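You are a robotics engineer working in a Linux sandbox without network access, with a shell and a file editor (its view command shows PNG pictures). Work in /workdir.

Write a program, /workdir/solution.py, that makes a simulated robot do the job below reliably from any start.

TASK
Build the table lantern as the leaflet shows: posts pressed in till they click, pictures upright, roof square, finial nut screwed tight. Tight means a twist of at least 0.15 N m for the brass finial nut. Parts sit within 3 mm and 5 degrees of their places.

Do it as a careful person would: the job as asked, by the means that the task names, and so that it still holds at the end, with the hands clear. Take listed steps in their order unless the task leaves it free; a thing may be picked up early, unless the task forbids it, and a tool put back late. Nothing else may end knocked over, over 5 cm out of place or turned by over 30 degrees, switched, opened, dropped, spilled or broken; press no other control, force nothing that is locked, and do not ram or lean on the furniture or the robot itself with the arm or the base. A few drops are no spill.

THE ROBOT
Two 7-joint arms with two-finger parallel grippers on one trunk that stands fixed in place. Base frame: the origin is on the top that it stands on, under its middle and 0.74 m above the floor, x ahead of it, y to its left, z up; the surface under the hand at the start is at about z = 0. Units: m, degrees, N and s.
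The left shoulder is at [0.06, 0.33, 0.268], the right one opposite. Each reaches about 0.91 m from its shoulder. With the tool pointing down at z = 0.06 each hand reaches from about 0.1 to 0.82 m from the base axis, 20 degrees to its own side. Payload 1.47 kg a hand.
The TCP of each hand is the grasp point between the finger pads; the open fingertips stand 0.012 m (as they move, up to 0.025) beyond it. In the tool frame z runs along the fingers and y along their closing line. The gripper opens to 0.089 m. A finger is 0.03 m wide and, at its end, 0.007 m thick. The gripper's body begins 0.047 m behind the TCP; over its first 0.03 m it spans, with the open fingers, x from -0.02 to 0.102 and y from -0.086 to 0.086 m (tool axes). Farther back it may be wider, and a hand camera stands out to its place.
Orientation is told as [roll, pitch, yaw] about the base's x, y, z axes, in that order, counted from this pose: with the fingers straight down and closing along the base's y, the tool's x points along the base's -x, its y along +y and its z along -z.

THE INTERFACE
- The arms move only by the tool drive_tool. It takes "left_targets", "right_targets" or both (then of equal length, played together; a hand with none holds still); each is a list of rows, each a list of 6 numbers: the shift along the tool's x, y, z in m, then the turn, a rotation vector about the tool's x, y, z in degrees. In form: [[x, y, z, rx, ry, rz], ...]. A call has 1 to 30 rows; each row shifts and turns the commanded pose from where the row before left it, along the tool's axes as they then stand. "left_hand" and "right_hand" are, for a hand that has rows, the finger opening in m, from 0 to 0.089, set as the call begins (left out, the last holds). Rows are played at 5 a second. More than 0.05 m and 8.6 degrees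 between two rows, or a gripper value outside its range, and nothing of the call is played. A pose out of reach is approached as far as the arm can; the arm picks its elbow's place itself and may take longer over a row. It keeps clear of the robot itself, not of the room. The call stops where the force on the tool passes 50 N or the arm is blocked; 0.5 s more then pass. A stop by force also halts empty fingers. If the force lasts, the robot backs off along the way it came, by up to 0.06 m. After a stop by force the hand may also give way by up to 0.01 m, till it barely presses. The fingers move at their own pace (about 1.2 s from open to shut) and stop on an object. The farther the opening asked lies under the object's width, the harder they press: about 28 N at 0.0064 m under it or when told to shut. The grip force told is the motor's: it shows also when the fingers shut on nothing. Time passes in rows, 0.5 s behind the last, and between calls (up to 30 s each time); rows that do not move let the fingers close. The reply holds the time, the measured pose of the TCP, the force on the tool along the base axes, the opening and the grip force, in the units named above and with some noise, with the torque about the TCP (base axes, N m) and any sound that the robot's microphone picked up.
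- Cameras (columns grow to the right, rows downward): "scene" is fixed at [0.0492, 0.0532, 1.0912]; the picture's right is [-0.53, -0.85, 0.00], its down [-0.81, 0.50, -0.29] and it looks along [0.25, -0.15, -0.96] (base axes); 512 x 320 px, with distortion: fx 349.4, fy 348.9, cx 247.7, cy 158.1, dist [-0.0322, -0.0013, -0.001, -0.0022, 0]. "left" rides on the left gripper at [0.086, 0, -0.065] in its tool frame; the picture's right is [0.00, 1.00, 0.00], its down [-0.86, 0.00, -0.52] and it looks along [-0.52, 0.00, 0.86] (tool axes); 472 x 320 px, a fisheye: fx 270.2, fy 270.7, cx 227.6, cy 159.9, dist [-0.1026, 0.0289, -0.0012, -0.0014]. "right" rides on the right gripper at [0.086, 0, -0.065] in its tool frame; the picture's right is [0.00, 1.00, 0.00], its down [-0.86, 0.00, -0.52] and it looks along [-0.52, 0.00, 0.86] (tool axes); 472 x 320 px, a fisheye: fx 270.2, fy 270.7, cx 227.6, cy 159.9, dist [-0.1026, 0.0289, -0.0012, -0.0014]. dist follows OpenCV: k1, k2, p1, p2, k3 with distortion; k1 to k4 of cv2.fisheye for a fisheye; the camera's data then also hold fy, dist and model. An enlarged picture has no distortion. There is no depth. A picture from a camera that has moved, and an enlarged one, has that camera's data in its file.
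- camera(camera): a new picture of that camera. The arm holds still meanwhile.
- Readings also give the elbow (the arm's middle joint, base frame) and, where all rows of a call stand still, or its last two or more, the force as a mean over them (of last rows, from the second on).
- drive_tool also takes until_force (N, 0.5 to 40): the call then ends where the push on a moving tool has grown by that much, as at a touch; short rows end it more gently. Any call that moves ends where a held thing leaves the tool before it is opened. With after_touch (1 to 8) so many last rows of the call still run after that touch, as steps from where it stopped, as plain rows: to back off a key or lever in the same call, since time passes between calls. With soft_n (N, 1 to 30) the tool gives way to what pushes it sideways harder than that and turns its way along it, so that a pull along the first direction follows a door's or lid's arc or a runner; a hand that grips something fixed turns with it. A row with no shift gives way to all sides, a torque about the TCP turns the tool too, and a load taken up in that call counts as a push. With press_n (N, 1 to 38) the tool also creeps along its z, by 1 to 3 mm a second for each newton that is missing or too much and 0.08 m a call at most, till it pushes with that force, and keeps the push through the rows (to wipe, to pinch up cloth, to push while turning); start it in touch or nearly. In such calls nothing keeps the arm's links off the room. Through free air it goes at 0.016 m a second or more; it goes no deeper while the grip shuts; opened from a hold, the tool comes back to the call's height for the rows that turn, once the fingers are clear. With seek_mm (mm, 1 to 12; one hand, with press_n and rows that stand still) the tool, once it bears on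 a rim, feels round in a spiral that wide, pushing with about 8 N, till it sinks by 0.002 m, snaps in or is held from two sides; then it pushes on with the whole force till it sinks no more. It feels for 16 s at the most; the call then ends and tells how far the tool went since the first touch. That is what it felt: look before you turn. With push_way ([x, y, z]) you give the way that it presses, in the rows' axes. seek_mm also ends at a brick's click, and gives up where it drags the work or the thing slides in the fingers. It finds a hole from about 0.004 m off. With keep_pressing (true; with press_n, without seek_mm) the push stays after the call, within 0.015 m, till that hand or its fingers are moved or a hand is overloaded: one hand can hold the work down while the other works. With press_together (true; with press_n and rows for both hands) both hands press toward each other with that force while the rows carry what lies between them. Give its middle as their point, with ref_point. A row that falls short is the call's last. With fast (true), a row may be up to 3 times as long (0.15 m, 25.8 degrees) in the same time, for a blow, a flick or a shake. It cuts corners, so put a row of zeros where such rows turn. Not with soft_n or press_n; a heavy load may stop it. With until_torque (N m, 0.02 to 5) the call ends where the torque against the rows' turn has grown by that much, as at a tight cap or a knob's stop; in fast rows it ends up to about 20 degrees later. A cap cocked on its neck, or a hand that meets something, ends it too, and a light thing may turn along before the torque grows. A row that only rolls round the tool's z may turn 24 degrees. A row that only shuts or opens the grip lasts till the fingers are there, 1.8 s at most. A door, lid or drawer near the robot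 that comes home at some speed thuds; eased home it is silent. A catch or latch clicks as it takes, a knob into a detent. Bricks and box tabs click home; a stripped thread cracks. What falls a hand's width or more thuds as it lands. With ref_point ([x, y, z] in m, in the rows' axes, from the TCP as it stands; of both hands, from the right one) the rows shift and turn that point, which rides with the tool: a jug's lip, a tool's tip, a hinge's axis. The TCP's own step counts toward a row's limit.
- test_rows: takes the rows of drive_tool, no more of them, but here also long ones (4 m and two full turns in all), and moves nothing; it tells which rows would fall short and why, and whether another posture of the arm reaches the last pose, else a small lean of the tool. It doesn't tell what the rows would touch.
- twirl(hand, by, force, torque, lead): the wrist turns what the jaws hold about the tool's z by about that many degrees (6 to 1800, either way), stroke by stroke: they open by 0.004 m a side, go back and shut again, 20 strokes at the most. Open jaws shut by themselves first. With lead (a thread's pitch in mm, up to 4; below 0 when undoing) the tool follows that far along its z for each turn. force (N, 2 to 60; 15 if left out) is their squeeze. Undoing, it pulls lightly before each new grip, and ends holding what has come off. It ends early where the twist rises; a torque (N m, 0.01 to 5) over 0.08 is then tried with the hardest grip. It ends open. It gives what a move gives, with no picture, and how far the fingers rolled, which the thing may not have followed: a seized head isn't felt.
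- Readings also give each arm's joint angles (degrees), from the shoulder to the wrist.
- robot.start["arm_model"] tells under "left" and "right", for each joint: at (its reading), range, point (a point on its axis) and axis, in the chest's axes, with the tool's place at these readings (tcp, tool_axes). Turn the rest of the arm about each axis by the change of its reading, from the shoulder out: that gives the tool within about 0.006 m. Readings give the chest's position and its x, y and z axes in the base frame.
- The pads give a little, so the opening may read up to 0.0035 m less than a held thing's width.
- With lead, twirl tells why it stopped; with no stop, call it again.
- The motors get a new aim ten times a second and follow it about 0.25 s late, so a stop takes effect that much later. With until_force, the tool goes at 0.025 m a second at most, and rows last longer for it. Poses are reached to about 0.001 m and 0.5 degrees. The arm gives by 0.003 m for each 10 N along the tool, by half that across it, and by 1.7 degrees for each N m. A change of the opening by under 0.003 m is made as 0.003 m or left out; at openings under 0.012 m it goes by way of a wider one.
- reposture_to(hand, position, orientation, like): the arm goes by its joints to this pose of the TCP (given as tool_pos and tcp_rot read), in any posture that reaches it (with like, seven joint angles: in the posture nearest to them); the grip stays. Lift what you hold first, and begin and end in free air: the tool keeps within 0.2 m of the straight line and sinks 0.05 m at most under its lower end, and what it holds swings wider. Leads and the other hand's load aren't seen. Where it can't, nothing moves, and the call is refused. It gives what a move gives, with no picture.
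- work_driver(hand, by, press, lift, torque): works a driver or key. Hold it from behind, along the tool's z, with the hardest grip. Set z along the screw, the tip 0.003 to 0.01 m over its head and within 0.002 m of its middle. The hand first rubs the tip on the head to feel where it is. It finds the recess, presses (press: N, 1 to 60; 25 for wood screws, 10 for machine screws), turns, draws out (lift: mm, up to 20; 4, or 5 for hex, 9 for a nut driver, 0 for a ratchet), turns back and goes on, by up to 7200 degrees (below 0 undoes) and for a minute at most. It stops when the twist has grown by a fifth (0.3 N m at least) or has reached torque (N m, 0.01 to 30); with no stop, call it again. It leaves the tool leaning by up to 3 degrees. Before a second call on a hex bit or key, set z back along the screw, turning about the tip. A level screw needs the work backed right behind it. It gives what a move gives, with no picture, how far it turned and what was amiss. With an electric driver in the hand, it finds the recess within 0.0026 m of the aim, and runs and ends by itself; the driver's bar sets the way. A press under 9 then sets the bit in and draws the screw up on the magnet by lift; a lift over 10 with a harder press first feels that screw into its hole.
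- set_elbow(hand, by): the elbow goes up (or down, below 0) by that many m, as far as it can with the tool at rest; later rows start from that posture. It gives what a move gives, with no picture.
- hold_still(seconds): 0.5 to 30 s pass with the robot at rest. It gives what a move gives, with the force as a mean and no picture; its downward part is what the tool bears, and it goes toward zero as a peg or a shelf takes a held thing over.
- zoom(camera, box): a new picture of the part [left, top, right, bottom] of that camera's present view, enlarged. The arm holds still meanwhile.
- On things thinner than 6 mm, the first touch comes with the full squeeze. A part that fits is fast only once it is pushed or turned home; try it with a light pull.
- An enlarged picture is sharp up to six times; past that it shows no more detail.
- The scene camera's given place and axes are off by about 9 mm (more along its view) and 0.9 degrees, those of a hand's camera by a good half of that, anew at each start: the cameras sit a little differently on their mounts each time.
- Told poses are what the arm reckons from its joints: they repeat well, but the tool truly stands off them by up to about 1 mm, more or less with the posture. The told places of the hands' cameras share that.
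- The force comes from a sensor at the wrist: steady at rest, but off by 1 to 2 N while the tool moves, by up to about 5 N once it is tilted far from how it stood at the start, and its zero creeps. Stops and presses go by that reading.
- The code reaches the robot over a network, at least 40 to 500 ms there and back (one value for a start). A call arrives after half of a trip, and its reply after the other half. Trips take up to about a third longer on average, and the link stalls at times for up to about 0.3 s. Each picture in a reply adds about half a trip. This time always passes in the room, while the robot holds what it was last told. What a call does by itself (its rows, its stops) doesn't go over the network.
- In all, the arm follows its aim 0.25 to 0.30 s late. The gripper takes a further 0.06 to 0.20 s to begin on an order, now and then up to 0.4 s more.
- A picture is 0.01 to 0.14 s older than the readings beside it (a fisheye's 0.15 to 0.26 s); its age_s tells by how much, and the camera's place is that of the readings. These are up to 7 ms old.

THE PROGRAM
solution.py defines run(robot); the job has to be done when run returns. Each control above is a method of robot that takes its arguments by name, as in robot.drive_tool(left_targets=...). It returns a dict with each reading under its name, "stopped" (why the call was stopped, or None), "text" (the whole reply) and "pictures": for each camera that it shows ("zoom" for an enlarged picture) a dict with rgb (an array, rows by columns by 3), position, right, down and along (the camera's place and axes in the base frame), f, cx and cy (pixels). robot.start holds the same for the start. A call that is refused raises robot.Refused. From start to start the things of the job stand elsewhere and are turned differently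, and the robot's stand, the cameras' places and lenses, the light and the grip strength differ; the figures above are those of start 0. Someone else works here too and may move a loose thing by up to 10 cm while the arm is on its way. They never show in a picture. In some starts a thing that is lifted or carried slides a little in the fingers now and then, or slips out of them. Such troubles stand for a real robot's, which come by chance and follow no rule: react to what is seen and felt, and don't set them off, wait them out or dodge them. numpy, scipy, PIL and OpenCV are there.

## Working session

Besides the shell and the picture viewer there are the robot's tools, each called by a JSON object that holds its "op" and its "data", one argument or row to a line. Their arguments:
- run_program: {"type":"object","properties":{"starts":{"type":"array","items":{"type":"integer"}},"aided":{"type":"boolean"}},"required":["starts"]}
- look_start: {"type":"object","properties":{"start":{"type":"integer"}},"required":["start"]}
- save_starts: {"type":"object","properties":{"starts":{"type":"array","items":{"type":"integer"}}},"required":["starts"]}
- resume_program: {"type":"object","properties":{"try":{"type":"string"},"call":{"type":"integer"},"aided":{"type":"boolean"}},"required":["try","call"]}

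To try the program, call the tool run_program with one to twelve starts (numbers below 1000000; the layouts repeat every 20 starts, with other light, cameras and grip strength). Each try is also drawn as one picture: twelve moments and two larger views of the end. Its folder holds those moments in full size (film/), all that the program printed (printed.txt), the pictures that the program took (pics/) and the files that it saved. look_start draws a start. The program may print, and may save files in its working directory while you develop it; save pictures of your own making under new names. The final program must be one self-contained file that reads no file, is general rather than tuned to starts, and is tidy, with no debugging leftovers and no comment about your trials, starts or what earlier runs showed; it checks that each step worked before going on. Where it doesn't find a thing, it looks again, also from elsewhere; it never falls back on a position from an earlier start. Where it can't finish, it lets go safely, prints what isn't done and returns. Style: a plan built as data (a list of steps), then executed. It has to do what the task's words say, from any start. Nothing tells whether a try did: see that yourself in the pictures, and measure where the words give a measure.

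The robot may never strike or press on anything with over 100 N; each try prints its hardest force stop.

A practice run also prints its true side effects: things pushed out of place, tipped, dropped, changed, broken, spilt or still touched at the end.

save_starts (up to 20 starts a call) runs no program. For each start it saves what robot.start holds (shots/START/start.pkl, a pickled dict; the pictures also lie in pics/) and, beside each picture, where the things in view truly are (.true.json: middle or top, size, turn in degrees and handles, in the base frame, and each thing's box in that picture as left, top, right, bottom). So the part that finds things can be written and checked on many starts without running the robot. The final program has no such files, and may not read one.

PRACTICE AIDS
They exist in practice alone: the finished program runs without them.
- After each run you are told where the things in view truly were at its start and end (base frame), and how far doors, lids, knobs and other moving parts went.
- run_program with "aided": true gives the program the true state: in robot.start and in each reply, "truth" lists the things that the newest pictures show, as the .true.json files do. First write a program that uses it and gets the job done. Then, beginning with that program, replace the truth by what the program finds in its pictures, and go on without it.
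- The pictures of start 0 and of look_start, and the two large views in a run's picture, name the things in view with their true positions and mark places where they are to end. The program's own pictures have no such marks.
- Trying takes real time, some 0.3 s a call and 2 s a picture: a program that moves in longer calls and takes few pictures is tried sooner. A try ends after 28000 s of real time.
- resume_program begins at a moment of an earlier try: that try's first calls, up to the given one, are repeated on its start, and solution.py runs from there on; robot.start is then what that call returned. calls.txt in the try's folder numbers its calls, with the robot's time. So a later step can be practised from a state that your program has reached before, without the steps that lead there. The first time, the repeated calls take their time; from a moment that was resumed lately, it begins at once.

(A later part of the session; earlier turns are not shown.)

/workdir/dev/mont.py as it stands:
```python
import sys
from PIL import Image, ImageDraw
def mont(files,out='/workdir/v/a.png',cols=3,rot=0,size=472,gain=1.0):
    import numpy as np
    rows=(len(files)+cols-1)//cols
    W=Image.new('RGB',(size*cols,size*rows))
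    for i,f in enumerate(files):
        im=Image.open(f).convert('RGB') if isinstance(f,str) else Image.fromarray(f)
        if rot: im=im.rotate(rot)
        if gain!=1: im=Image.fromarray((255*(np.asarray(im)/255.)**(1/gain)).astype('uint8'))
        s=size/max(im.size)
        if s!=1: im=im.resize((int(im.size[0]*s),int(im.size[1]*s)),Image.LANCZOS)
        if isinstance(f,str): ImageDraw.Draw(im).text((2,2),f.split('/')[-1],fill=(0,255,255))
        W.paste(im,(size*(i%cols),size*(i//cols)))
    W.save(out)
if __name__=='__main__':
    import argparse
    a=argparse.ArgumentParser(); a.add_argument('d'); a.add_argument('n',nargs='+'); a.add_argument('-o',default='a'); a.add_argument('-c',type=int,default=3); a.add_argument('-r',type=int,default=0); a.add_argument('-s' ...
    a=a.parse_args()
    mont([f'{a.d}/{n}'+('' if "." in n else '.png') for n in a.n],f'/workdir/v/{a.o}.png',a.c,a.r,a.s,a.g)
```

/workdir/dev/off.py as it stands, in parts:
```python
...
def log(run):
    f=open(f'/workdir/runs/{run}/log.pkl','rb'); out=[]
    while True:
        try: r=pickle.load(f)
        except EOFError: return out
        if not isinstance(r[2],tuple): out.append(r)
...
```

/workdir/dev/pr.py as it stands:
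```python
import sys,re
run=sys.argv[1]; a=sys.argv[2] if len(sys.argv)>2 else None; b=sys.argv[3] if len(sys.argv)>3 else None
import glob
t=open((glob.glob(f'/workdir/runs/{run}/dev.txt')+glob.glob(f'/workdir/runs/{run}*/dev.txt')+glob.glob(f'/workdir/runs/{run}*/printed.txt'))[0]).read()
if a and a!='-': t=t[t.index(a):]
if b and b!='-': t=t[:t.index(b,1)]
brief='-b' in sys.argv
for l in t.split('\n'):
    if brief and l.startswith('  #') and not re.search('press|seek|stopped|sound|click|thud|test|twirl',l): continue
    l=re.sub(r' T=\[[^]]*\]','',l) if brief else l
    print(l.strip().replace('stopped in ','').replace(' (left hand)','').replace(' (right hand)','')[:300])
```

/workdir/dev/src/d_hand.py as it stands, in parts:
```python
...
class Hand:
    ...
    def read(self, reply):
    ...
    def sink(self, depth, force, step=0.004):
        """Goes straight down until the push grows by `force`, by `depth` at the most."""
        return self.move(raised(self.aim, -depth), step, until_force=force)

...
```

```bash
cd /workdir; python3 dev/pr.py 019_start17 "STEP socket" "STEP post 2" | grep "^#" | sed -E 's/ F=.*J=/ J=/; s/until_force/uf/' | cut -c1-130 | sed -n '12,50p'; grep -h -B1 repos runs/019_*/dev.txt | sed -E 's/ F=.*J=/ J=/' | cut -c1-330
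```

```text
#23 51s drive l26  p=[258.9,-247.3,239.0] r=[0.0,2.7,143.6] J=[-65,-44,112,79,40,80,13] left hand out of reach,approached as far a
#25 60s drive l30  p=[352.9,541.5,339.1] r=[0.0,0.4,-122.5] J=[-93,-34,42,120,22,86,0]
#26 62s drive l5  p=[271.7,582.5,351.2] r=[0.0,0.1,-109.7] J=[-98,-37,33,123,19,89,0]
#27 66s drive r15  p=[256.6,-251.4,236.5] r=[0.3,0.1,155.7] J=[-40,-78,38,154,37,99,0]
#29 69s drive r13  p=[196.7,-275.5,229.7] r=[0.0,19.8,-144.4] J=[-8,-104,4,173,18,96,-40]
#31 73s drive r13  p=[237.8,-222.3,245.8] r=[0.0,0.0,-84.5] J=[15,-59,11,156,10,82,-76]
#33 76s drive r11  p=[188.1,-220.3,339.4] r=[0.0,-0.1,-24.4] J=[36,-62,2,142,2,99,-118]
#35 90s drive r2 right_hand=0.07 p=[188.1,-220.3,339.3] r=[0.0,-0.1,-24.4] J=[36,-62,2,142,2,99,-118]
#37 94s drive r13 right_hand=0.07 p=[290.9,-78.9,108.6] r=[-0.2,0.1,-44.8] J=[31,-14,17,152,6,41,-92]
#39 95s drive r2  p=[290.4,-78.6,69.0] r=[-0.3,0.1,-44.8] J=[30,-7,18,154,4,32,-91]
#40 97s drive r2 uf=6 p=[290.6,-79.0,40.6] r=[-0.2,0.1,-44.8] J=[30,-1,18,155,1,26,-89]
#41 99s drive r2 right_hand=0.0 p=[290.3,-79.5,40.6] r=[0.2,0.2,-45.0] J=[30,-2,18,156,2,26,-89]
#42 100s drive r4  p=[290.6,-78.7,70.6] r=[0.2,0.2,-45.0] J=[30,-8,18,155,5,32,-91]
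#43 106s drive r25  p=[241.0,-244.1,105.0] r=[0.0,-0.2,-120.2] J=[12,-53,18,177,17,56,-47]
#46 108s drive r3  p=[240.5,-244.1,74.9] r=[0.0,-0.2,-120.1] J=[13,-46,19,180,19,46,-46]
#47 112s drive r8 uf=4 p=[241.4,-243.5,54.6] r=[0.0,0.0,-120.6] J=[71,-64,-67,177,-65,65,8] row 8: FORCE
#48 114s drive r2 right_hand=0.07 p=[241.4,-243.5,54.5] r=[0.0,0.0,-120.6] J=[71,-64,-67,177,-65,65,8]
#49 115s drive r5  p=[240.8,-244.0,128.0] r=[0.0,0.0,-120.6] J=[71,-75,-48,171,-47,81,5]
#51 117s drive r2 right_hand=0.06 p=[240.8,-244.1,128.0] r=[0.0,0.0,-120.6] J=[71,-75,-48,171,-47,81,5]
#53 121s drive r17 right_hand=0.06 p=[262.2,13.4,155.2] r=[0.1,0.1,-90.1] J=[128,-20,-67,138,-24,53,-12]
#55 123s drive r3  p=[262.2,13.8,115.7] r=[0.0,0.1,-90.1] J=[136,-14,-76,141,-19,44,-16]
#56 126s drive r3 uf=6 p=[262.2,12.8,60.3] r=[0.0,0.1,-90.1] J=[167,-14,-109,143,-24,35,-13]
#57 128s drive r2 right_hand=0.0 p=[262.2,12.6,60.4] r=[0.0,0.1,-90.1] J=[167,-14,-109,143,-24,35,-13]
#58 130s drive r4  p=[261.5,12.8,90.2] r=[0.0,0.1,-90.2] J=[149,-14,-90,142,-22,40,-14]
#59 135s drive r22  p=[241.0,-243.9,143.9] r=[0.1,-0.2,-120.2] J=[75,-78,-47,169,-46,86,7]
#62 137s drive r3  p=[241.4,-244.0,116.0] r=[0.0,-0.1,-120.3] J=[74,-77,-53,172,-52,82,7]
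#63 140s drive r12 uf=4 p=[242.1,-243.8,79.5] r=[0.0,-0.2,-120.2] J=[72,-72,-62,175,-61,75,8] row 12: FORCE
#64 142s drive r2 right_hand=0.06 p=[242.1,-243.8,79.5] r=[0.0,-0.2,-120.2] J=[72,-72,-62,175,-61,74,8]
#65 144s drive r6  p=[241.8,-242.9,178.9] r=[0.0,-0.2,-120.2] J=[78,-78,-41,164,-40,90,8]
#67 145s drive r2 right_hand=0.04 p=[241.8,-243.0,178.8] r=[0.0,-0.2,-120.2] J=[78,-78,-41,164,-40,90,8]
#69 149s drive r13 right_hand=0.04 p=[469.8,-71.9,250.1] r=[0.1,-0.1,-83.3] J=[136,-45,-81,108,-45,84,-31]
#71 151s drive r3  p=[469.8,-71.9,210.3] r=[-0.1,-0.2,-84.3] J=[137,-46,-85,112,-48,79,-29]
#72 154s drive r4 uf=6 p=[469.7,-72.0,142.2] r=[-0.1,-0.2,-84.3] J=[139,-50,-92,117,-54,72,-26]
#73 156s drive r2 right_hand=0.0 p=[469.6,-72.0,142.1] r=[-0.1,-0.2,-84.3] J=[139,-50,-92,117,-54,72,-26]
#74 158s drive r4  p=[469.9,-72.6,172.2] r=[0.0,-0.2,-84.4] J=[138,-48,-89,115,-51,75,-28]
#75 162s drive r21  p=[290.9,-293.3,198.9] r=[-0.2,0.1,-90.1] J=[81,-85,-48,155,-49,102,-28]
#78 165s drive r3  p=[290.7,-292.8,170.6] r=[-0.2,0.1,-90.2] J=[79,-86,-53,159,-53,99,-28]
#79 167s drive r7 uf=4 p=[291.6,-293.1,151.3] r=[-0.1,0.1,-90.1] J=[77,-87,-56,161,-57,97,-28] row 7: FORCE
#80 170s drive r21 uf=19 p=[291.2,-293.4,136.2] r=[0.1,0.1,-90.2] J=[76,-87,-59,163,-60,95,-29] heard: snap / row 14: FORCE
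  #24 56s drive l29  p=[271.4,582.2,349.3] r=[0.2,0.1,110.0] J=[-145,60,134,120,-40,106,-76] 
  #25 60s repos l0 position=[0.2714,0.5822,0.3493] orientation=[0.19999999999999393,0.09999999999999377,110.0] like=[-50.02946602669537,-29,0,127,0,82,-120.0296405598421] p=[271.1,581.8,349.1] r=[0.4,0.2,109.8] J=[-47,-28,-2,124,-1,85,-119] 
--
  #24 58s drive l26  p=[271.6,582.9,351.2] r=[0.0,-0.2,110.0] J=[-132,71,136,118,-48,117,-66] 
  #25 63s repos l0 position=[0.2716,0.5829,0.3512] orientation=[6.3611093629270335e-15,-0.2000000000000003,110.0] like=[-50.08096766149983,-29,0,127,0,82,-120.08096766149983] p=[271.2,582.7,351.3] r=[0.0,0.1,110.0] J=[-47,-29,-2,124,-1,85,-119] 
--
  #25 64s drive l30  p=[272.3,582.7,350.4] r=[-0.3,0.0,109.7] J=[-153,53,135,121,-35,100,-82] 
  #26 67s repos l0 position=[0.2723,0.5827,0.3504] orientation=[-0.30000000000000043,-1.2722218725854067e-14,109.70000000000002] like=[-49.96548706494597,-29,0,127,0,82,-120.26548706494594] p=[272.4,582.5,350.8] r=[-0.4,0.0,109.7] J=[-47,-29,-2,124,-1,85,-119] 
```

```bash
cd /workdir; cat > dev/moves.py <<'E'
exec(open('/workdir/dev/off.py').read())
for d in sorted(glob.glob('/workdir/runs/'+sys.argv[1])):
    run=d.split('/')[-1]; L=log(run); first={}; held=set()
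    for n,(c,k,r) in enumerate(L):
        for t in r.get('truth',[]) if c in('start','zoom','camera') else []:
            p=np.array(t['centre']); lst=first.setdefault(t['name'],[])
            many=t['name'] in('lantern post','painted panel')
            if lst and min(np.linalg.norm(p-q) for q in lst)<.006: continue
            b=first.get('lantern base',[p])[-1]
            if lst and not(many and len(lst)<4) and (np.linalg.norm(p[:2]-b[:2])>.075 and p[2]<.1 or t['name']=='lantern base'): print(run,'call',n,f"{r['clock']:.0f}s",t['name'],lst[0] if not many else '','->',p,t.get('yaw'))
            lst.append(p)
E
OMP_NUM_THREADS=1 python3 dev/moves.py '01[4-9]_*'; python3 dev/pr.py 019_start17 | grep "^#23" | cut -c1-500; grep -h "out of reach" runs/019_start{1,5,8,14,19}/dev.txt | sed -E 's/ F=.*J=/ J=/' | cut -c1-330;  python3 dev/pr.py 019_start14 "STEP socket" "STEP candle" | grep "fit\|find\|CAL"; python3 dev/pr.py 019_start14 "STEP roof" "STEP fin" | grep fit
```

```text
#23 51s drive l26  p=[258.9,-247.3,239.0] r=[0.0,2.7,143.6] F=[-0.2,-0.1,0.2] T=[0.02,-0.01,0.0] o=88.8 g=0.0 J=[-65,-44,112,79,40,80,13] left hand out of reach,approached as far as the arm can: row 1 (row 1: the arm would meet the other arm; short by 0.005 m and 7.0 degrees)
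find BASE 1 1.50 [446.5 -10.0 0.0 | [0. 0.] yaw 88.1] moved 447
fit 17 BASE [456.5 -3.9 -6.5 | [0. 0.] yaw 88.2] d=[ 6.5 -9.8 -6.5] [0.  0.  0.1] score 0.99 n 160
fit 19 BASE [456.3 -9.6 -4.9 | [0. 0.] yaw 88.2] d=[ 0.7 -9.8 -4.9] [0.  0.  0.2] score 0.97 n 160
fit 21 BASE [451.0 -8.7 -6.4 | [0. 0.] yaw 88.2] d=[ 1.5 -4.5 -6.4] [0.  0.  0.1] score 0.98 n 160
fit 23 BASE [448.0 -5.7 -6.2 | [0. 0.] yaw 88.2] d=[ 4.3 -1.4 -6.2] [0.  0.  0.1] score 0.99 n 160
fit 11 BASE [446.4 -6.4 -8.4 | [0. 0.] yaw 88.4] d=[ 3.6  0.2 -8.4] [0.  0.  0.3] score 0.93 n 160
fit 13 BASE [452.9 -13.5 -8.7 | [0. 0.] yaw 88.2] d=[-3.3 -6.5 -8.7] [0.  0.  0.2] score 1.00 n 154
fit 15 BASE [459.1 -4.9 -3.6 | [0. 0.] yaw 88.2] d=[  5.5 -12.5  -3.6] [0.  0.  0.2] score 1.00 n 160
CAL left [-1.65  6.81 -3.44] [-0.05  0.35 -0.05] [452.3 -4.5 0.0 | [0. 0.] yaw 88.4]
fit 26 BASE [453.3 -8.8 -9.7 | [0. 0.] yaw 88.0] d=[-4.2 -1.1 -9.7] [ 0.   0.  -0.3] score 0.97 n 160
fit 28 BASE [456.5 -3.5 -8.1 | [0. 0.] yaw 87.8] d=[ 1.1 -4.2 -8.1] [ 0.   0.  -0.6] score 1.00 n 160
fit 30 BASE [454.2 -3.6 -9.8 | [0. 0.] yaw 87.7] d=[ 1.  -1.9 -9.8] [ 0.   0.  -0.6] score 1.00 n 160
fit 32 BASE [451.6 -3.4 -9.2 | [0. 0.] yaw 87.8] d=[ 1.1  0.8 -9.2] [ 0.   0.  -0.6] score 1.00 n 160
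fit 4 BASE [450.1 -3.4 -11.4 | [0. 0.] yaw 87.6] d=[  1.    2.2 -11.4] [ 0.   0.  -0.7] score 1.00 n 160
fit 6 BASE [471.7 -25.1 -12.0 | [0. 0.] yaw 83.4] d=[-20. -20. -12.] [ 0.  0. -5.] score 0.00 n 0
fit 8 BASE [459.9 -8.1 -8.3 | [0. 0.] yaw 87.7] d=[-3.4 -7.8 -8.3] [ 0.   0.  -0.7] score 1.00 n 160
CAL right [-3.95  6.02 -7.77] [-0.02  0.39 -0.54] [452.4 -5.6 0.0 | [0. 0.] yaw 88.5]
find LEAFLET 1 1.77 [656.5 8.0 0.0 | [0. 0.] yaw 0.2] moved 657
find PANEL 5 1.51 [346.7 -181.3 0.0 | [0. 0.] yaw 70.6] moved 391
find POST 5 1.25 [325.4 209.4 0.0 | [0. 0.] yaw -93.0] moved 387
find FRAME 1 1.81 [210.0 -386.9 0.0 | [0. 0.] yaw -108.9] moved 440
find ROOF 1 1.63 [583.6 -394.0 0.0 | [0. 0.] yaw -55.8] moved 704
find CANDLE 1 1.77 [478.3 198.2 0.0 | [0. 0.] yaw 0.0] moved 518
find SOCKET 1 1.51 [279.4 -46.8 0.0 | [0. 0.] yaw 0.0] moved 283
find NUT 1 1.50 [297.6 373.0 0.0 | [0. 0.] yaw 0.0] moved 477
fit 36 SOCKET [278.7 -46.0 0.0 | [0. 0.] yaw 0.0] d=[-0.7  0.7  0. ] [0. 0. 0.] score 0.60 n 114
fit 42 SOCK [452.0 -4.7 66.8 | [-0.1  0.2] yaw -106.6] d=[-0.8 -1.   9.5] [ 0.  0. -0.] score 0.92 n 101
fit 43 BASE [451.6 -5.0 0.0 | [0. 0.] yaw 88.5] d=[0.6 0.8 0. ] [0. 0. 0.] score 0.96 n 93
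fit 48 SOCKET [451.4 -5.7 14.0 | [0. 0.] yaw -16.5] d=[ 0.  -0.7  0. ] [0. 0. 0.] score 0.51 n 90
fit 223 ROOF [582.2 -394.9 -0.0 | [0. 0.] yaw -55.3] d=[-0.  -1.7 -0. ] [0.  0.  0.5] score 0.64 n 101
fit 229 ROOF [450.4 -84.3 278.5 | [ 0.  -0.1] yaw -91.5] d=[-1.2 -0.7  9. ] [ 0.  -0.  -0.1] score 0.89 n 87
fit 230 BASE+SOCK+CAND+POST+PANE+FRAM [451.8 -4.9 0.0 | [0. 0.] yaw 89.4] d=[0.3 0.5 0. ] [0.  0.  0.7] score 0.93 n 43
fit 236 ROOF [450.8 -4.8 186.0 | [0. 0.] yaw -0.7] d=[-1.   0.1  0. ] [ 0.   0.  -0.1] score 0.63 n 98Traceback (most recent call last):
  File "/workdir/dev/moves.py", line 9, in <module>
    b=first.get('lantern base',[p])[-1]
      ~~~~~~~~~~~~~~~~~~~~~~~~~~~~~^^^^
IndexError: list index out of range
```

```bash
cd /workdir; ls; ls dev dev/src; wc -l dev/src/*; cat dev/build.py
```

```text
dev
pics
runs
shots
solution.py
start0
v
dev:
base.py
build.py
cal0l.npy
cal0r.npy
inhand.py
lay.py
m1.py
m2.py
m3.py
m4.py
m5.py
m6.py
m7.py
mech1.py
mont.py
mounts.pkl
moves.py
off.py
pr.py
src
src_v1
state0.pkl
stats.py
sv.py
t1.py
t10.py
t11.py
t12.py
t13.py
t14.py
t15.py
t16.py
t2.py
t3.py
t4.py
t5.py
t6.py
t7.py
t8.py
t9.py
truth.py
vis0.py

dev/src:
a_geom.py
b_vision.py
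c_find.py
d_hand.py
e_job.py
z_dev.py
  305 dev/src/a_geom.py
  193 dev/src/b_vision.py
   99 dev/src/c_find.py
  180 dev/src/d_hand.py
  387 dev/src/e_job.py
  104 dev/src/z_dev.py
 1268 total
import sys,glob
parts=sorted(glob.glob('/workdir/dev/src/[a-y]_*.py'))
src=''.join(open(p).read() for p in parts)
extra=[a for a in sys.argv[1:] if a.endswith('.py')]
for e in extra: src+='\n'+open(e).read()
if 'final' not in sys.argv: src+=open('/workdir/dev/src/z_dev.py').read()
compile(src,'solution.py','exec')
open('/workdir/solution.py','w').write(src)
print('built',len(src.split('\n')),'lines')
```

```bash
cd /workdir; cat dev/src/a_geom.py dev/src/b_vision.py
```

```text
"""Builds the table lantern of the leaflet: socket, candle, posts, panels, top frame, roof, nut.

Parts are found in the hand cameras by colour and measured by fitting their edges. Each camera is
first calibrated on the lantern's base. Lengths are in metres, angles in radians unless named.
"""
import contextlib
import functools
import itertools
from collections import namedtuple

import cv2
import numpy as np
from scipy.spatial import ConvexHull
from scipy.spatial.transform import Rotation

DEG = np.pi / 180
QUARTER = np.pi / 2
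MM = 0.001


class Trouble(Exception):
    """A step went wrong in a way that a fresh attempt may mend."""


class Lost(Trouble):
    """A thing is not where it was thought to be."""


# ---------------------------------------------------------------- poses (4 x 4 matrices)

def pose_of(position=(0, 0, 0), turn=(0, 0, 0)):
    pose = np.eye(4)
    pose[:3, :3] = Rotation.from_rotvec(np.array(turn, float)).as_matrix()
    pose[:3, 3] = position
    return pose


def flat(x=0.0, y=0.0, z=0.0, yaw=0.0):
    return pose_of((x, y, z), (0, 0, yaw))


def inverse(pose):
    return np.linalg.inv(pose)


def carry(pose, points):
    return np.asarray(points, float) @ pose[:3, :3].T + pose[:3, 3]


def shifted(pose, shift):
    return pose_of(shift) @ pose


def raised(pose, height):
    return shifted(pose, (0, 0, height))


def turn_of(pose):
    return Rotation.from_matrix(pose[:3, :3]).as_rotvec()


def yaw_of(pose):
    return np.arctan2(pose[1, 0] - pose[0, 1], pose[0, 0] + pose[1, 1])


def lean_of(pose):
    return np.arccos(np.clip(pose[2, 2], -1, 1))


def upright(pose):
    return flat(*pose[:3, 3], yaw_of(pose))


def wrap(angle, period=2 * np.pi):
    return (angle + period / 2) % period - period / 2


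def apart(a, b):
    """Distance between two poses, seen from above."""
    return np.hypot(*(a[:2, 3] - b[:2, 3]))


DOWN = np.diag([-1.0, 1, -1, 1])        # the tool with its fingers down, closing along y
CORNERS = [(1, 1), (-1, 1), (-1, -1), (1, -1)]


# ---------------------------------------------------------------- shapes of the parts

Item = namedtuple("Item", "shape pose")


def line(a, b, count, trim=0.1):
    """Samples of a straight edge: rows of point and direction."""
    a, b = np.array(a, float), np.array(b, float)
    steps = np.linspace(trim, 1 - trim, count)[:, None]
    return np.hstack([a + (b - a) * steps, np.tile((b - a) / np.linalg.norm(b - a), (count, 1))])


def outline(half_x, half_y, z, count, at=(0, 0), trim=0.1):
    ends = [(at[0] + i * half_x, at[1] + j * half_y, z) for i, j in CORNERS]
    return np.vstack([line(ends[k - 1], ends[k], count, trim) for k in range(4)])


def ring(radius, z, count, at=(0, 0)):
    a = np.arange(count) * 2 * np.pi / count
    return np.column_stack([at[0] + radius * np.cos(a), at[1] + radius * np.sin(a), np.full(count, z),
                            -np.sin(a), np.cos(a), np.zeros(count)])


def block(half_x, half_y, low, high, at=(0, 0)):
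    return np.array([(at[0] + i * half_x, at[1] + j * half_y, z) for i, j in CORNERS for z in (low, high)])


def drum(*levels, at=(0, 0)):
    """Corner points of a round body, from pairs of radius and height."""
    return np.vstack([ring(radius, z, 20, at)[:, :3] for radius, z in levels])


def skin_of(solid, spacing=6 * MM):
    """Points spread over the surface of a convex solid."""
    points = []
    for corners in solid[ConvexHull(solid).simplices]:
        count = int(np.ceil(np.linalg.norm(corners - np.roll(corners, 1, axis=0), axis=1).max() / spacing))
        shares = np.array([(i, j, count - i - j) for i in range(count + 1) for j in range(count + 1 - i)])
        points.append(shares @ corners / count)
    points = np.vstack(points)
    return points[np.unique((points / spacing * 2).round(), axis=0, return_index=True)[1]]


def spots(xs, ys, zs):
    return np.array(list(itertools.product(xs, ys, zs)), float)


class Shape:
    """A rigid thing, given in mm: its sharp edges, its convex solids and its upright round walls.

    `probes` tell it by colour: each is a colour, points, and a weight that is negative where the colour
    should be absent.
    """

    def __init__(self, edges, solids, walls=(), probes=()):
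        self.probes = [(colour, points[:, :3] * MM, weight) for colour, points, weight in probes]
        self.edges = np.vstack(edges) * [MM, MM, MM, 1, 1, 1] if edges else np.zeros((0, 6))
        self.walls = [np.array(wall) * MM for wall in walls]
        self.solids = [solid * MM for solid in solids]
        self.faces = [np.unique(ConvexHull(solid).equations.round(7), axis=0) for solid in self.solids]
        self.points = np.vstack(self.solids)
        self.top = self.points[:, 2].max()
        self.radius = np.hypot(*self.points[:, :2].T).max()

    def skin(self):
        return np.vstack([skin_of(solid) for solid in self.solids])

    def samples(self, eye):
        """The edges, with the outlines of the round walls as they show from the eye."""
        rows = [self.edges]
        for radius, low, high in self.walls:
            spread = np.arccos(min(1.0, radius / (np.hypot(*eye[:2]) + 1e-9)))
            if np.hypot(*eye[:2]) > 0.15 * abs(eye[2] - high) + radius:
                for a in np.arctan2(eye[1], eye[0]) + np.array([-spread, spread]):
                    x, y = radius * np.cos(a), radius * np.sin(a)
                    rows.append(line((x, y, low), (x, y, high), 8))
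        return np.vstack(rows)

    def hides(self, points, eye):
        """Which of the points lie behind this shape, seen from the eye; all in its own frame."""
        hidden = np.zeros(len(points), bool)
        for faces in self.faces:
            start = points @ faces[:, :3].T + faces[:, 3] + 0.25 * MM
            slope = (eye - points) @ faces[:, :3].T
            cross = -start / np.where(np.abs(slope) < 1e-12, 1e-12, slope)
            enters = np.where(slope < 0, cross, 0).max(axis=1)
            leaves = np.where(slope >= 0, cross, 1).min(axis=1)
            hidden |= np.maximum(enters, 0) < np.minimum(leaves, 1)
        return hidden


class Group:
    """Several shapes fixed to one another, used like one.

    Only edges within the `levels` count, and only the colours of the `marks`, if any are given.
    """

    def __init__(self, items, levels=(-1, 1), marks=()):
        self.items, self.levels = list(items), levels
        marks = marks or self.items
        self.probes = [(colour, carry(pose, points), weight / len(marks))
                       for shape, pose in marks for colour, points, weight in shape.probes]
        self.points = np.vstack([carry(pose, shape.points) for shape, pose in self.items])
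        self.top = self.points[:, 2].max()
        self.radius = np.hypot(*self.points[:, :2].T).max()

    @property
    def skin(self):
        return np.vstack([carry(pose, shape.skin) for shape, pose in self.items])

    def samples(self, eye):
        rows = [(shape.samples(carry(inverse(pose), eye)), pose) for shape, pose in self.items]
        edges = np.vstack([np.hstack([carry(pose, e[:, :3]), e[:, 3:] @ pose[:3, :3].T]) for e, pose in rows])
        return edges[(edges[:, 2] >= self.levels[0]) & (edges[:, 2] <= self.levels[1])]

    def hides(self, points, eye):
        return np.any([shape.hides(carry(inverse(pose), points), carry(inverse(pose), eye))
                       for shape, pose in self.items], axis=0)


def post_edges():
    edges = [ring(2.2, 167, 10), ring(4, 163, 12), outline(6, 6, 0, 4)]
    for i, j in CORNERS:
        edges.append(outline(3.2, 3.2, 153.7, 3, at=(5.8 * i, 5.8 * j), trim=0.25))
        edges.append(line((8.8 * i, 8.8 * j, 14), (8.8 * i, 8.8 * j, 154), 14, 0.03))
        edges.append(line((6 * i, 6 * j, 0), (6 * i, 6 * j, 14), 3))
        edges.append(line((3 * i, 9 * j, 14), (9 * i, 9 * j, 14), 2, 0.3))
        edges.append(line((9 * i, 3 * j, 14), (9 * i, 9 * j, 14), 2, 0.3))
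    return edges


HOLES = [(50 * i, 50 * j) for i, j in CORNERS]
BASE = Shape([outline(68, 68, 30, 16, trim=0.05), ring(24, 30, 32)]
             + [outline(6.3, 6.3, 30, 4, hole, 0.25) for hole in HOLES],
             [block(68, 68, 12, 30), block(75, 75, 0, 12)],
             probes=[("red", np.vstack([outline(61, 61, 30, 5), ring(35, 30, 12)]), 1),
                     ("red", outline(84, 84, 30, 5), -0.6), ("red", ring(12, 20, 6), -0.4)])
SOCKET = Shape([ring(23, 34, 40), ring(20, 34, 40), ring(23, 1.5, 40)],
               [drum((23, 1.5), (23, 34), (22, 0))], walls=[(23, 2, 34)],
               probes=[("brass", np.vstack([ring(18, 30, 10), ring(8, 20, 3)]), 1), ("brass", ring(36, 20, 10), -1)])
CANDLE = Shape([ring(17.2, 61, 40), ring(18.5, 1.5, 40)],
               [drum((17.5, 0), (18.5, 1.5), (18.5, 58), (17.2, 61)), drum((2, 61), (4, 68), (0.5, 80))],
               walls=[(18.5, 2, 58)],
               probes=[("white", np.vstack([ring(12, 60, 8), ring(8, 30, 4)]), 1), ("white", ring(34, 40, 10), -1)])
POST = Shape(post_edges(),
             [block(6, 6, 0, 14), block(5, 5, 14, 154), drum((4, 154), (4, 163), (2.2, 167))]
             + [block(3.2, 3.2, 14, 154, (5.8 * i, 5.8 * j)) for i, j in CORNERS], walls=[(4, 154, 163)],
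             probes=[("brown", spots([0], [0], range(40, 150, 16)), 1), ("brown", ring(24, 136, 8), -0.5),
                     ("brown", ring(24, 56, 8), -0.5)])
PANEL = Shape([line((-44.5, 1.8 * j, z), (44.5, 1.8 * j, z), 16, 0.03) for j in (-1, 1) for z in (0, 139)]
              + [line((44.5 * i, -1.8, z), (44.5 * i, 1.8, z), 12, 0.3) for i in (-1, 1) for z in (0, 139)]
              + [line((44.5 * i, 1.8 * j, 0), (44.5 * i, 1.8 * j, 139), 14, 0.03) for i, j in CORNERS],
              [block(44.5, 1.8, 0, 139)],
              probes=[("red", spots([-36, -12, 12, 36], [-3, 3], [136]), 1), ("red", spots([-42, 42], [0], [88, 112]), 0.5),
                      ("red", spots([-24, 0, 24], [-22, 22], [136]), -1), ("red", spots([-58, 58], [0], [112, 136]), -0.4)])
FRAME = Shape([outline(64, 64, 16, 16, trim=0.05), outline(64, 64, 0, 8), ring(2.7, 72, 12)]
              + [outline(14, 36, 16, 8, (26 * i, 0)) for i in (-1, 1)]
              + [ring(4.8, 16, 12, hole) for hole in HOLES],
              [block(12, 64, 0, 16, (x, 0)) for x in (-52, 0, 52)]
              + [block(64, 14, 0, 16, (0, y)) for y in (-50, 50)] + [drum((3, 16), (3, 72))], walls=[(3, 16, 71)],
              probes=[("red", outline(56, 56, 16, 5), 1), ("red", outline(76, 76, 16, 5), -0.6),
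                      ("red", spots([-26, 26], [-20, 0, 20], [8]), -0.4)])
ROOF = Shape([outline(75, 75, 4, 20, trim=0.03), ring(4, 44, 16), ring(15, 44, 16)],
             [np.vstack([block(75, 75, 0, 4), block(18, 18, 27, 28)]), drum((15, 28), (15, 44))],
             probes=[("black", np.vstack([outline(68, 68, 8, 5), ring(40, 20, 8)]), 1), ("black", outline(86, 86, 0, 5), -1)])
NUT = Shape([ring(12.8, 0, 36), ring(12.8, 17, 36), ring(2, 30, 8)],
            [drum((12.8, 0), (12.8, 17), (9, 24), (2, 30))], walls=[(12.8, 0, 17)],
            probes=[("brass", ring(6, 14, 6), 1), ("brass", ring(22, 14, 10), -1)])
POST_HOLDER = Shape([outline(100, 30, 22, 16)], [block(100, 30, 0, 22)],
                    probes=[("brown", spots([-125, 125], [0], [56, 136]), -1)])
PANEL_HOLDER = Shape([outline(50, 95, 30, 16)], [block(50, 95, 0, 30)],
                     probes=[("red", spots([-30, 0, 30], [-124, -116, 116, 124], [144]), -2)])
LEAFLET = Shape([line((-97, -210, 0), (-97, 210, 0), 30)],
                [np.vstack([block(97, 210, 0, 2), block(2, 210, 263, 265, (55, 0))])],
                probes=[("white", spots([-97 + 0.57 * z], range(-200, 201, 50), [z]), 1 / 3) for z in (10, 60, 120)]
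                + [("white", spots([-112], range(-200, 201, 50), [0]), -0.5), ("white", spots([-80, -60], [-225, 225], [40]), -0.5)])
ROUND = (SOCKET, CANDLE, NUT)

# What is to be found on the table besides the base. Things that stand together form one lot.
LOTS = {
    "leaflet": [Item(LEAFLET, flat())],
    "panels": [Item(PANEL_HOLDER, flat())] + [Item(PANEL, flat(0, y, 0.006)) for y in (-0.072, -0.024, 0.024, 0.072)],
    "posts": [Item(POST_HOLDER, flat())] + [Item(POST, flat(x, 0, 0.008)) for x in (-0.075, -0.025, 0.025, 0.075)],
    "frame": [Item(FRAME, flat())],
    "roof": [Item(ROOF, flat())],
    "candle": [Item(CANDLE, flat())],
    "socket": [Item(SOCKET, flat())],
    "nut": [Item(NUT, flat())],
}


def fingertip(opening):
    """How far the fingertips stand beyond the TCP."""
    return 0.0255 - 0.0135 * ((opening - 0.012) / 0.077) ** 2


def finger_shape(opening):
    """The fingers in the tool's frame, a little swollen, for telling what they hide."""
    gap, tip = opening / 2 / MM, fingertip(opening) / MM
    solids = []
    for side in (-1, 1):
        solids.append(block(17, 5, tip - 44, tip + 2, (0, side * (gap + 4))))
        solids.append(block(14, 9, tip - 50, tip - 2, (0, side * (gap + 9))))
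        solids.append(block(19, 45, -60, tip - 38, (0, side * (gap + 41))))
    return Shape([], solids + [block(37, 60, -120, -44)])


def room_for(tool, opening, points):
    """How far the points stay from the gripper, and from all the space behind it."""
    half, tip = opening / 2, fingertip(opening)
    boxes = [(-0.016, 0.016, half + 0.009, tip), (-0.016, 0.016, half + 0.019, tip - 0.025),
             (-0.02, 0.02, half + 0.036, tip - 0.048), (-0.037, 0.037, min(half + 0.05, 0.087), -0.04),
             (0, 0.108, 0.03, -0.047), (-0.057, 0.05, 0.055, -0.08)]
    x, y, z = carry(inverse(tool), points).T
    return min(np.linalg.norm(np.maximum([np.maximum(back - x, x - front), np.abs(y) - side, z - end], 0), axis=0).min()
               for back, front, side, end in boxes)


# ---------------------------------------------------------------- pictures and edge fitting

Fit = namedtuple("Fit", "pose score count")
X, Y, Z, ROLL, PITCH, YAW = range(6)    # the freedoms of a pose


class View:
    """A picture with its camera, whose `told` pose is corrected by `mount`."""

    def __init__(self, picture, told, mount, in_front=()):
        self.told = told
        self.focal = np.array([picture["f"], picture.get("fy", picture["f"])])
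        self.centre = np.array([picture["cx"], picture["cy"]])
        self.fisheye = picture["dist"] if picture.get("model") == "fisheye" else None
        self.rgb = np.asarray(picture["rgb"])
        self.size = np.array(self.rgb.shape[1::-1])
        self.tone = 16 * np.sqrt(self.rgb.astype(np.float32) + 8)
        self.smooth = cv2.GaussianBlur(self.tone, (0, 0), 1.0)
        self.in_front, self.maps = list(in_front), {}
        self.set_mount(mount)

    def set_mount(self, mount):
        self.pose = self.told @ pose_of(mount[:3], mount[3:])
        self.eye = self.pose[:3, 3]

    def project(self, points):
        local = (points - self.eye) @ self.pose[:3, :3]
        if self.fisheye is None:
            scale = 1 / np.maximum(local[..., 2], 1e-6)
        else:
            radius = np.hypot(local[..., 0], local[..., 1]) + 1e-12
            angle = np.minimum(np.arctan2(radius, local[..., 2]), 1.4)
            scale = angle * np.polyval([*self.fisheye[::-1], 1], angle ** 2) / radius
        return local[..., :2] * scale[..., None] * self.focal + self.centre

    def pixel_size(self, point):
        return np.linalg.norm(point - self.eye) / self.focal[0]

    def shows(self, points, items=()):
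        """Which of the points are in the picture and behind none of the items."""
        pixels = self.project(points)
        seen = np.all((pixels > 4) & (pixels < self.size - 5), axis=1)
        for shape, pose in [*items, *self.in_front]:
            back = inverse(pose)
            seen[seen] = ~shape.hides(carry(back, points[seen]), carry(back, self.eye))
        return seen

    def visible_edges(self, item, others):
        """The item's edge samples that show, in its own frame."""
        edges = item.shape.samples(carry(inverse(item.pose), self.eye))
        return edges[self.shows(carry(item.pose, edges[:, :3]), [item, *others])]

    def project_edges(self, edges, pose):
        """Pixels of the edge samples, and the edges' normals in the picture."""
        pixels = self.project(carry(pose, edges[:, :3]))
        along = self.project(carry(pose, edges[:, :3] + 0.1 * MM * edges[:, 3:])) - pixels
        along /= np.linalg.norm(along, axis=1, keepdims=True) + 1e-12
        return pixels, along[:, ::-1] * [-1, 1]

    def edge_offsets(self, pixels, normals, spread):
        """How far along each normal the likeliest edge lies, and how strong it is."""
        steps = np.arange(-2 * spread - 2, 2 * spread + 2.1, 0.5)
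        across = pixels[:, None] + normals[:, None] * steps[None, :, None]
        profile = sum(sample(self.smooth, across + k * (normals[:, ::-1] * [1, -1])[:, None]) for k in (-2, 0, 2))
        slope = np.linalg.norm(profile[:, 2:] - profile[:, :-2], axis=2) / 3
        before, here, after, steps = slope[:, :-2], slope[:, 1:-1], slope[:, 2:], steps[2:-2]
        merit = ((here >= before) & (here > after)) * here ** 0.7 * np.exp(-0.5 * (steps / spread) ** 2)
        best = np.arange(len(pixels)), merit.argmax(axis=1)
        bend = np.minimum(before[best] - 2 * here[best] + after[best], -1e-6)
        offset = steps[best[1]] + np.clip(0.25 * (before[best] - after[best]) / bend, -0.5, 0.5)
        return offset, here[best] * (merit[best] > 0)

    def edge_maps(self, blur):
        """Edge strength across each of eight directions."""
        if blur in self.maps:
            return self.maps[blur]
        image = cv2.GaussianBlur(self.tone, (0, 0), max(1.0, blur / 2))
        dx, dy = (cv2.Sobel(image, cv2.CV_32F, *order) / 8 for order in ((1, 0), (0, 1)))
        maps = []
        for a in np.arange(8) * np.pi / 8:
            across = np.linalg.norm(dx * np.cos(a) + dy * np.sin(a), axis=2)
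            along = np.linalg.norm(dy * np.cos(a) - dx * np.sin(a), axis=2)
            strength = np.maximum(across - 0.5 * along, 0)
            maps.append(cv2.GaussianBlur(strength / (strength + 5), (0, 0), blur / 2))
        return self.maps.setdefault(blur, np.array(maps))


def sample(image, pixels):
    pixels = pixels.astype(np.float32)
    return cv2.remap(image, pixels[..., 0], pixels[..., 1], cv2.INTER_LINEAR, borderMode=cv2.BORDER_REPLICATE)


def nudged(pose, change, pivot):
    """The pose shifted and turned in its own axes, about its point `pivot`."""
    return pose @ pose_of(np.add(pivot, change[:3]), change[3:]) @ pose_of(np.negative(pivot))


def grid_search(views, item, others, spans, pivot):
    """The pose, within the span of each freedom, at which the item's edges meet most edges."""
    reach = np.linalg.norm(item.shape.points - pivot, axis=1).max()
    levers = [1, 1, 1, reach, reach, item.shape.radius]
    travel = np.array([spans[k] * levers[k] for k in spans])
    pixel = min(view.pixel_size(carry(item.pose, pivot)) for view in views)
    step = max(0.5 * MM, pixel, (np.prod(2 * travel) / 3000) ** (1 / len(spans)))
    axes = [np.linspace(-spans[k], spans[k], 2 * int(np.ceil(t / step)) + 1) for k, t in zip(spans, travel)]
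    changes = np.zeros((np.prod([len(axis) for axis in axes]), 6))
    changes[:, list(spans)] = list(itertools.product(*axes))
    turns = Rotation.from_rotvec(changes[:, 3:]).as_matrix()
    total = np.zeros(len(changes))
    for view in views:
        edges = view.visible_edges(item, others)
        if len(edges) == 0:
            continue
        normals = view.project_edges(edges, item.pose)[1]
        way = np.round(np.arctan2(normals[:, 1], normals[:, 0]) * 8 / np.pi).astype(int) % 8
        maps = view.edge_maps(max(1, round(0.7 * step / view.pixel_size(carry(item.pose, pivot)))))
        points = (edges[:, :3] - pivot) @ turns.transpose(0, 2, 1) + (pivot + changes[:, None, :3])
        pixels = np.clip(view.project(carry(item.pose, points)).round(), 0, view.size - 1).astype(int)
        total += maps[way, pixels[..., 1], pixels[..., 0]].sum(axis=1)
    return nudged(item.pose, changes[total.argmax()], pivot), step


def edge_weights(offsets, strengths, spread):
    return np.clip(strengths / 8 - 0.2, 0, 1) / (1 + (2 * offsets / spread) ** 2) ** 2


def fit(views, item, spans, others=(), pivot=(0, 0, 0)):
    """Fits an item to the pictures. `spans` tells, for each freedom that it has, how far it may be off.

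    The score is the share of its visible edges that the pictures bear out.
    """
    pivot, free = np.array(pivot, float), list(spans)
    pose, step = grid_search(views, item, others, spans, pivot)
    prior = np.diag([1 / spans[k] ** 2 for k in free])
    moved = np.zeros(len(free))
    for turn, slack in enumerate(np.geomspace(step, 0.3 * MM, 7)):
        if turn % 3 == 0:
            shown = [(view, view.visible_edges(Item(item.shape, pose), others)) for view in views]
            shown = [(view, edges) for view, edges in shown if len(edges)]
        normal, pull, borne = prior.copy(), -prior @ moved, []
        for view, edges in shown:
            spread = max(1.5, slack / view.pixel_size(carry(pose, pivot)))
            pixels, normals = view.project_edges(edges, pose)
            offsets, strengths = view.edge_offsets(pixels, normals, spread)
            slopes = np.column_stack([
                ((view.project(carry(nudged(pose, np.eye(6)[k] * 1e-5, pivot), edges[:, :3])) - pixels)
                 * normals).sum(axis=1) / 1e-5 for k in free])
            weighted = slopes.T * edge_weights(offsets, strengths, spread)
            normal, pull = normal + weighted @ slopes, pull + weighted @ offsets
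            borne += list((np.abs(offsets) < spread) & (strengths > 2.5))
        change = np.zeros(6)
        change[free] = np.linalg.solve(normal, pull)
        moved += change[free]
        pose = nudged(pose, change, pivot)
    return Fit(pose, float(np.mean(borne)) if borne else 0.0, len(borne))


def calibrate(views, sightings):
    """The camera's mount and the base's pose that agree best with all the views of the base.

    `sightings` holds the base's pose as fitted to each view alone. The arm is allowed a small error of
    its own in each view. Returns the mount, the pose and the share of the edges that were borne out.
    """
    yaw = yaw_of(sightings[0])
    start = np.array([0, 0, 0, 0, 0, 0, *sightings[0][:2, 3], yaw, *np.zeros(3 * len(views))])
    prior = np.diag(1 / np.array([4 * MM] * 3 + [0.4 * DEG] * 3 + [1] * 3 + [0.1 * MM] * 3 * len(views)) ** 2)
    x = start.copy()

    def pose_in(k, x):
        views[k].set_mount(x[:6])
        return shifted(flat(x[6], x[7], 0, x[8]), x[9 + 3 * k:12 + 3 * k])

    for turn in range(5):
        normal, pull, borne = prior.copy(), prior @ (start - x), []
        for k, view in enumerate(views):
            seen = pose_in(k, x) if turn else sightings[k] @ flat(yaw=round((yaw - yaw_of(sightings[k])) / QUARTER) * QUARTER)
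            edges = view.visible_edges(Item(BASE, seen), ())
            pixels, normals = view.project_edges(edges, seen)
            offsets, strengths = view.edge_offsets(pixels, normals, 2.0)
            targets = pixels + normals * offsets[:, None]

            def misses(x):
                points = carry(pose_in(k, x), edges[:, :3])
                return ((targets - view.project(points)) * normals).sum(axis=1)

            slopes = np.column_stack([(misses(x - 1e-6 * unit) - misses(x)) / 1e-6 for unit in np.eye(len(x))])
            weighted = slopes.T * edge_weights(offsets, strengths, 2.0)
            normal, pull = normal + weighted @ slopes, pull + weighted @ misses(x)
            borne += list((np.abs(offsets) < 1.5) & (strengths > 2.5))
        x += np.linalg.solve(normal, pull)
    return x[:6], flat(x[6], x[7], 0, x[8]), float(np.mean(borne))
```

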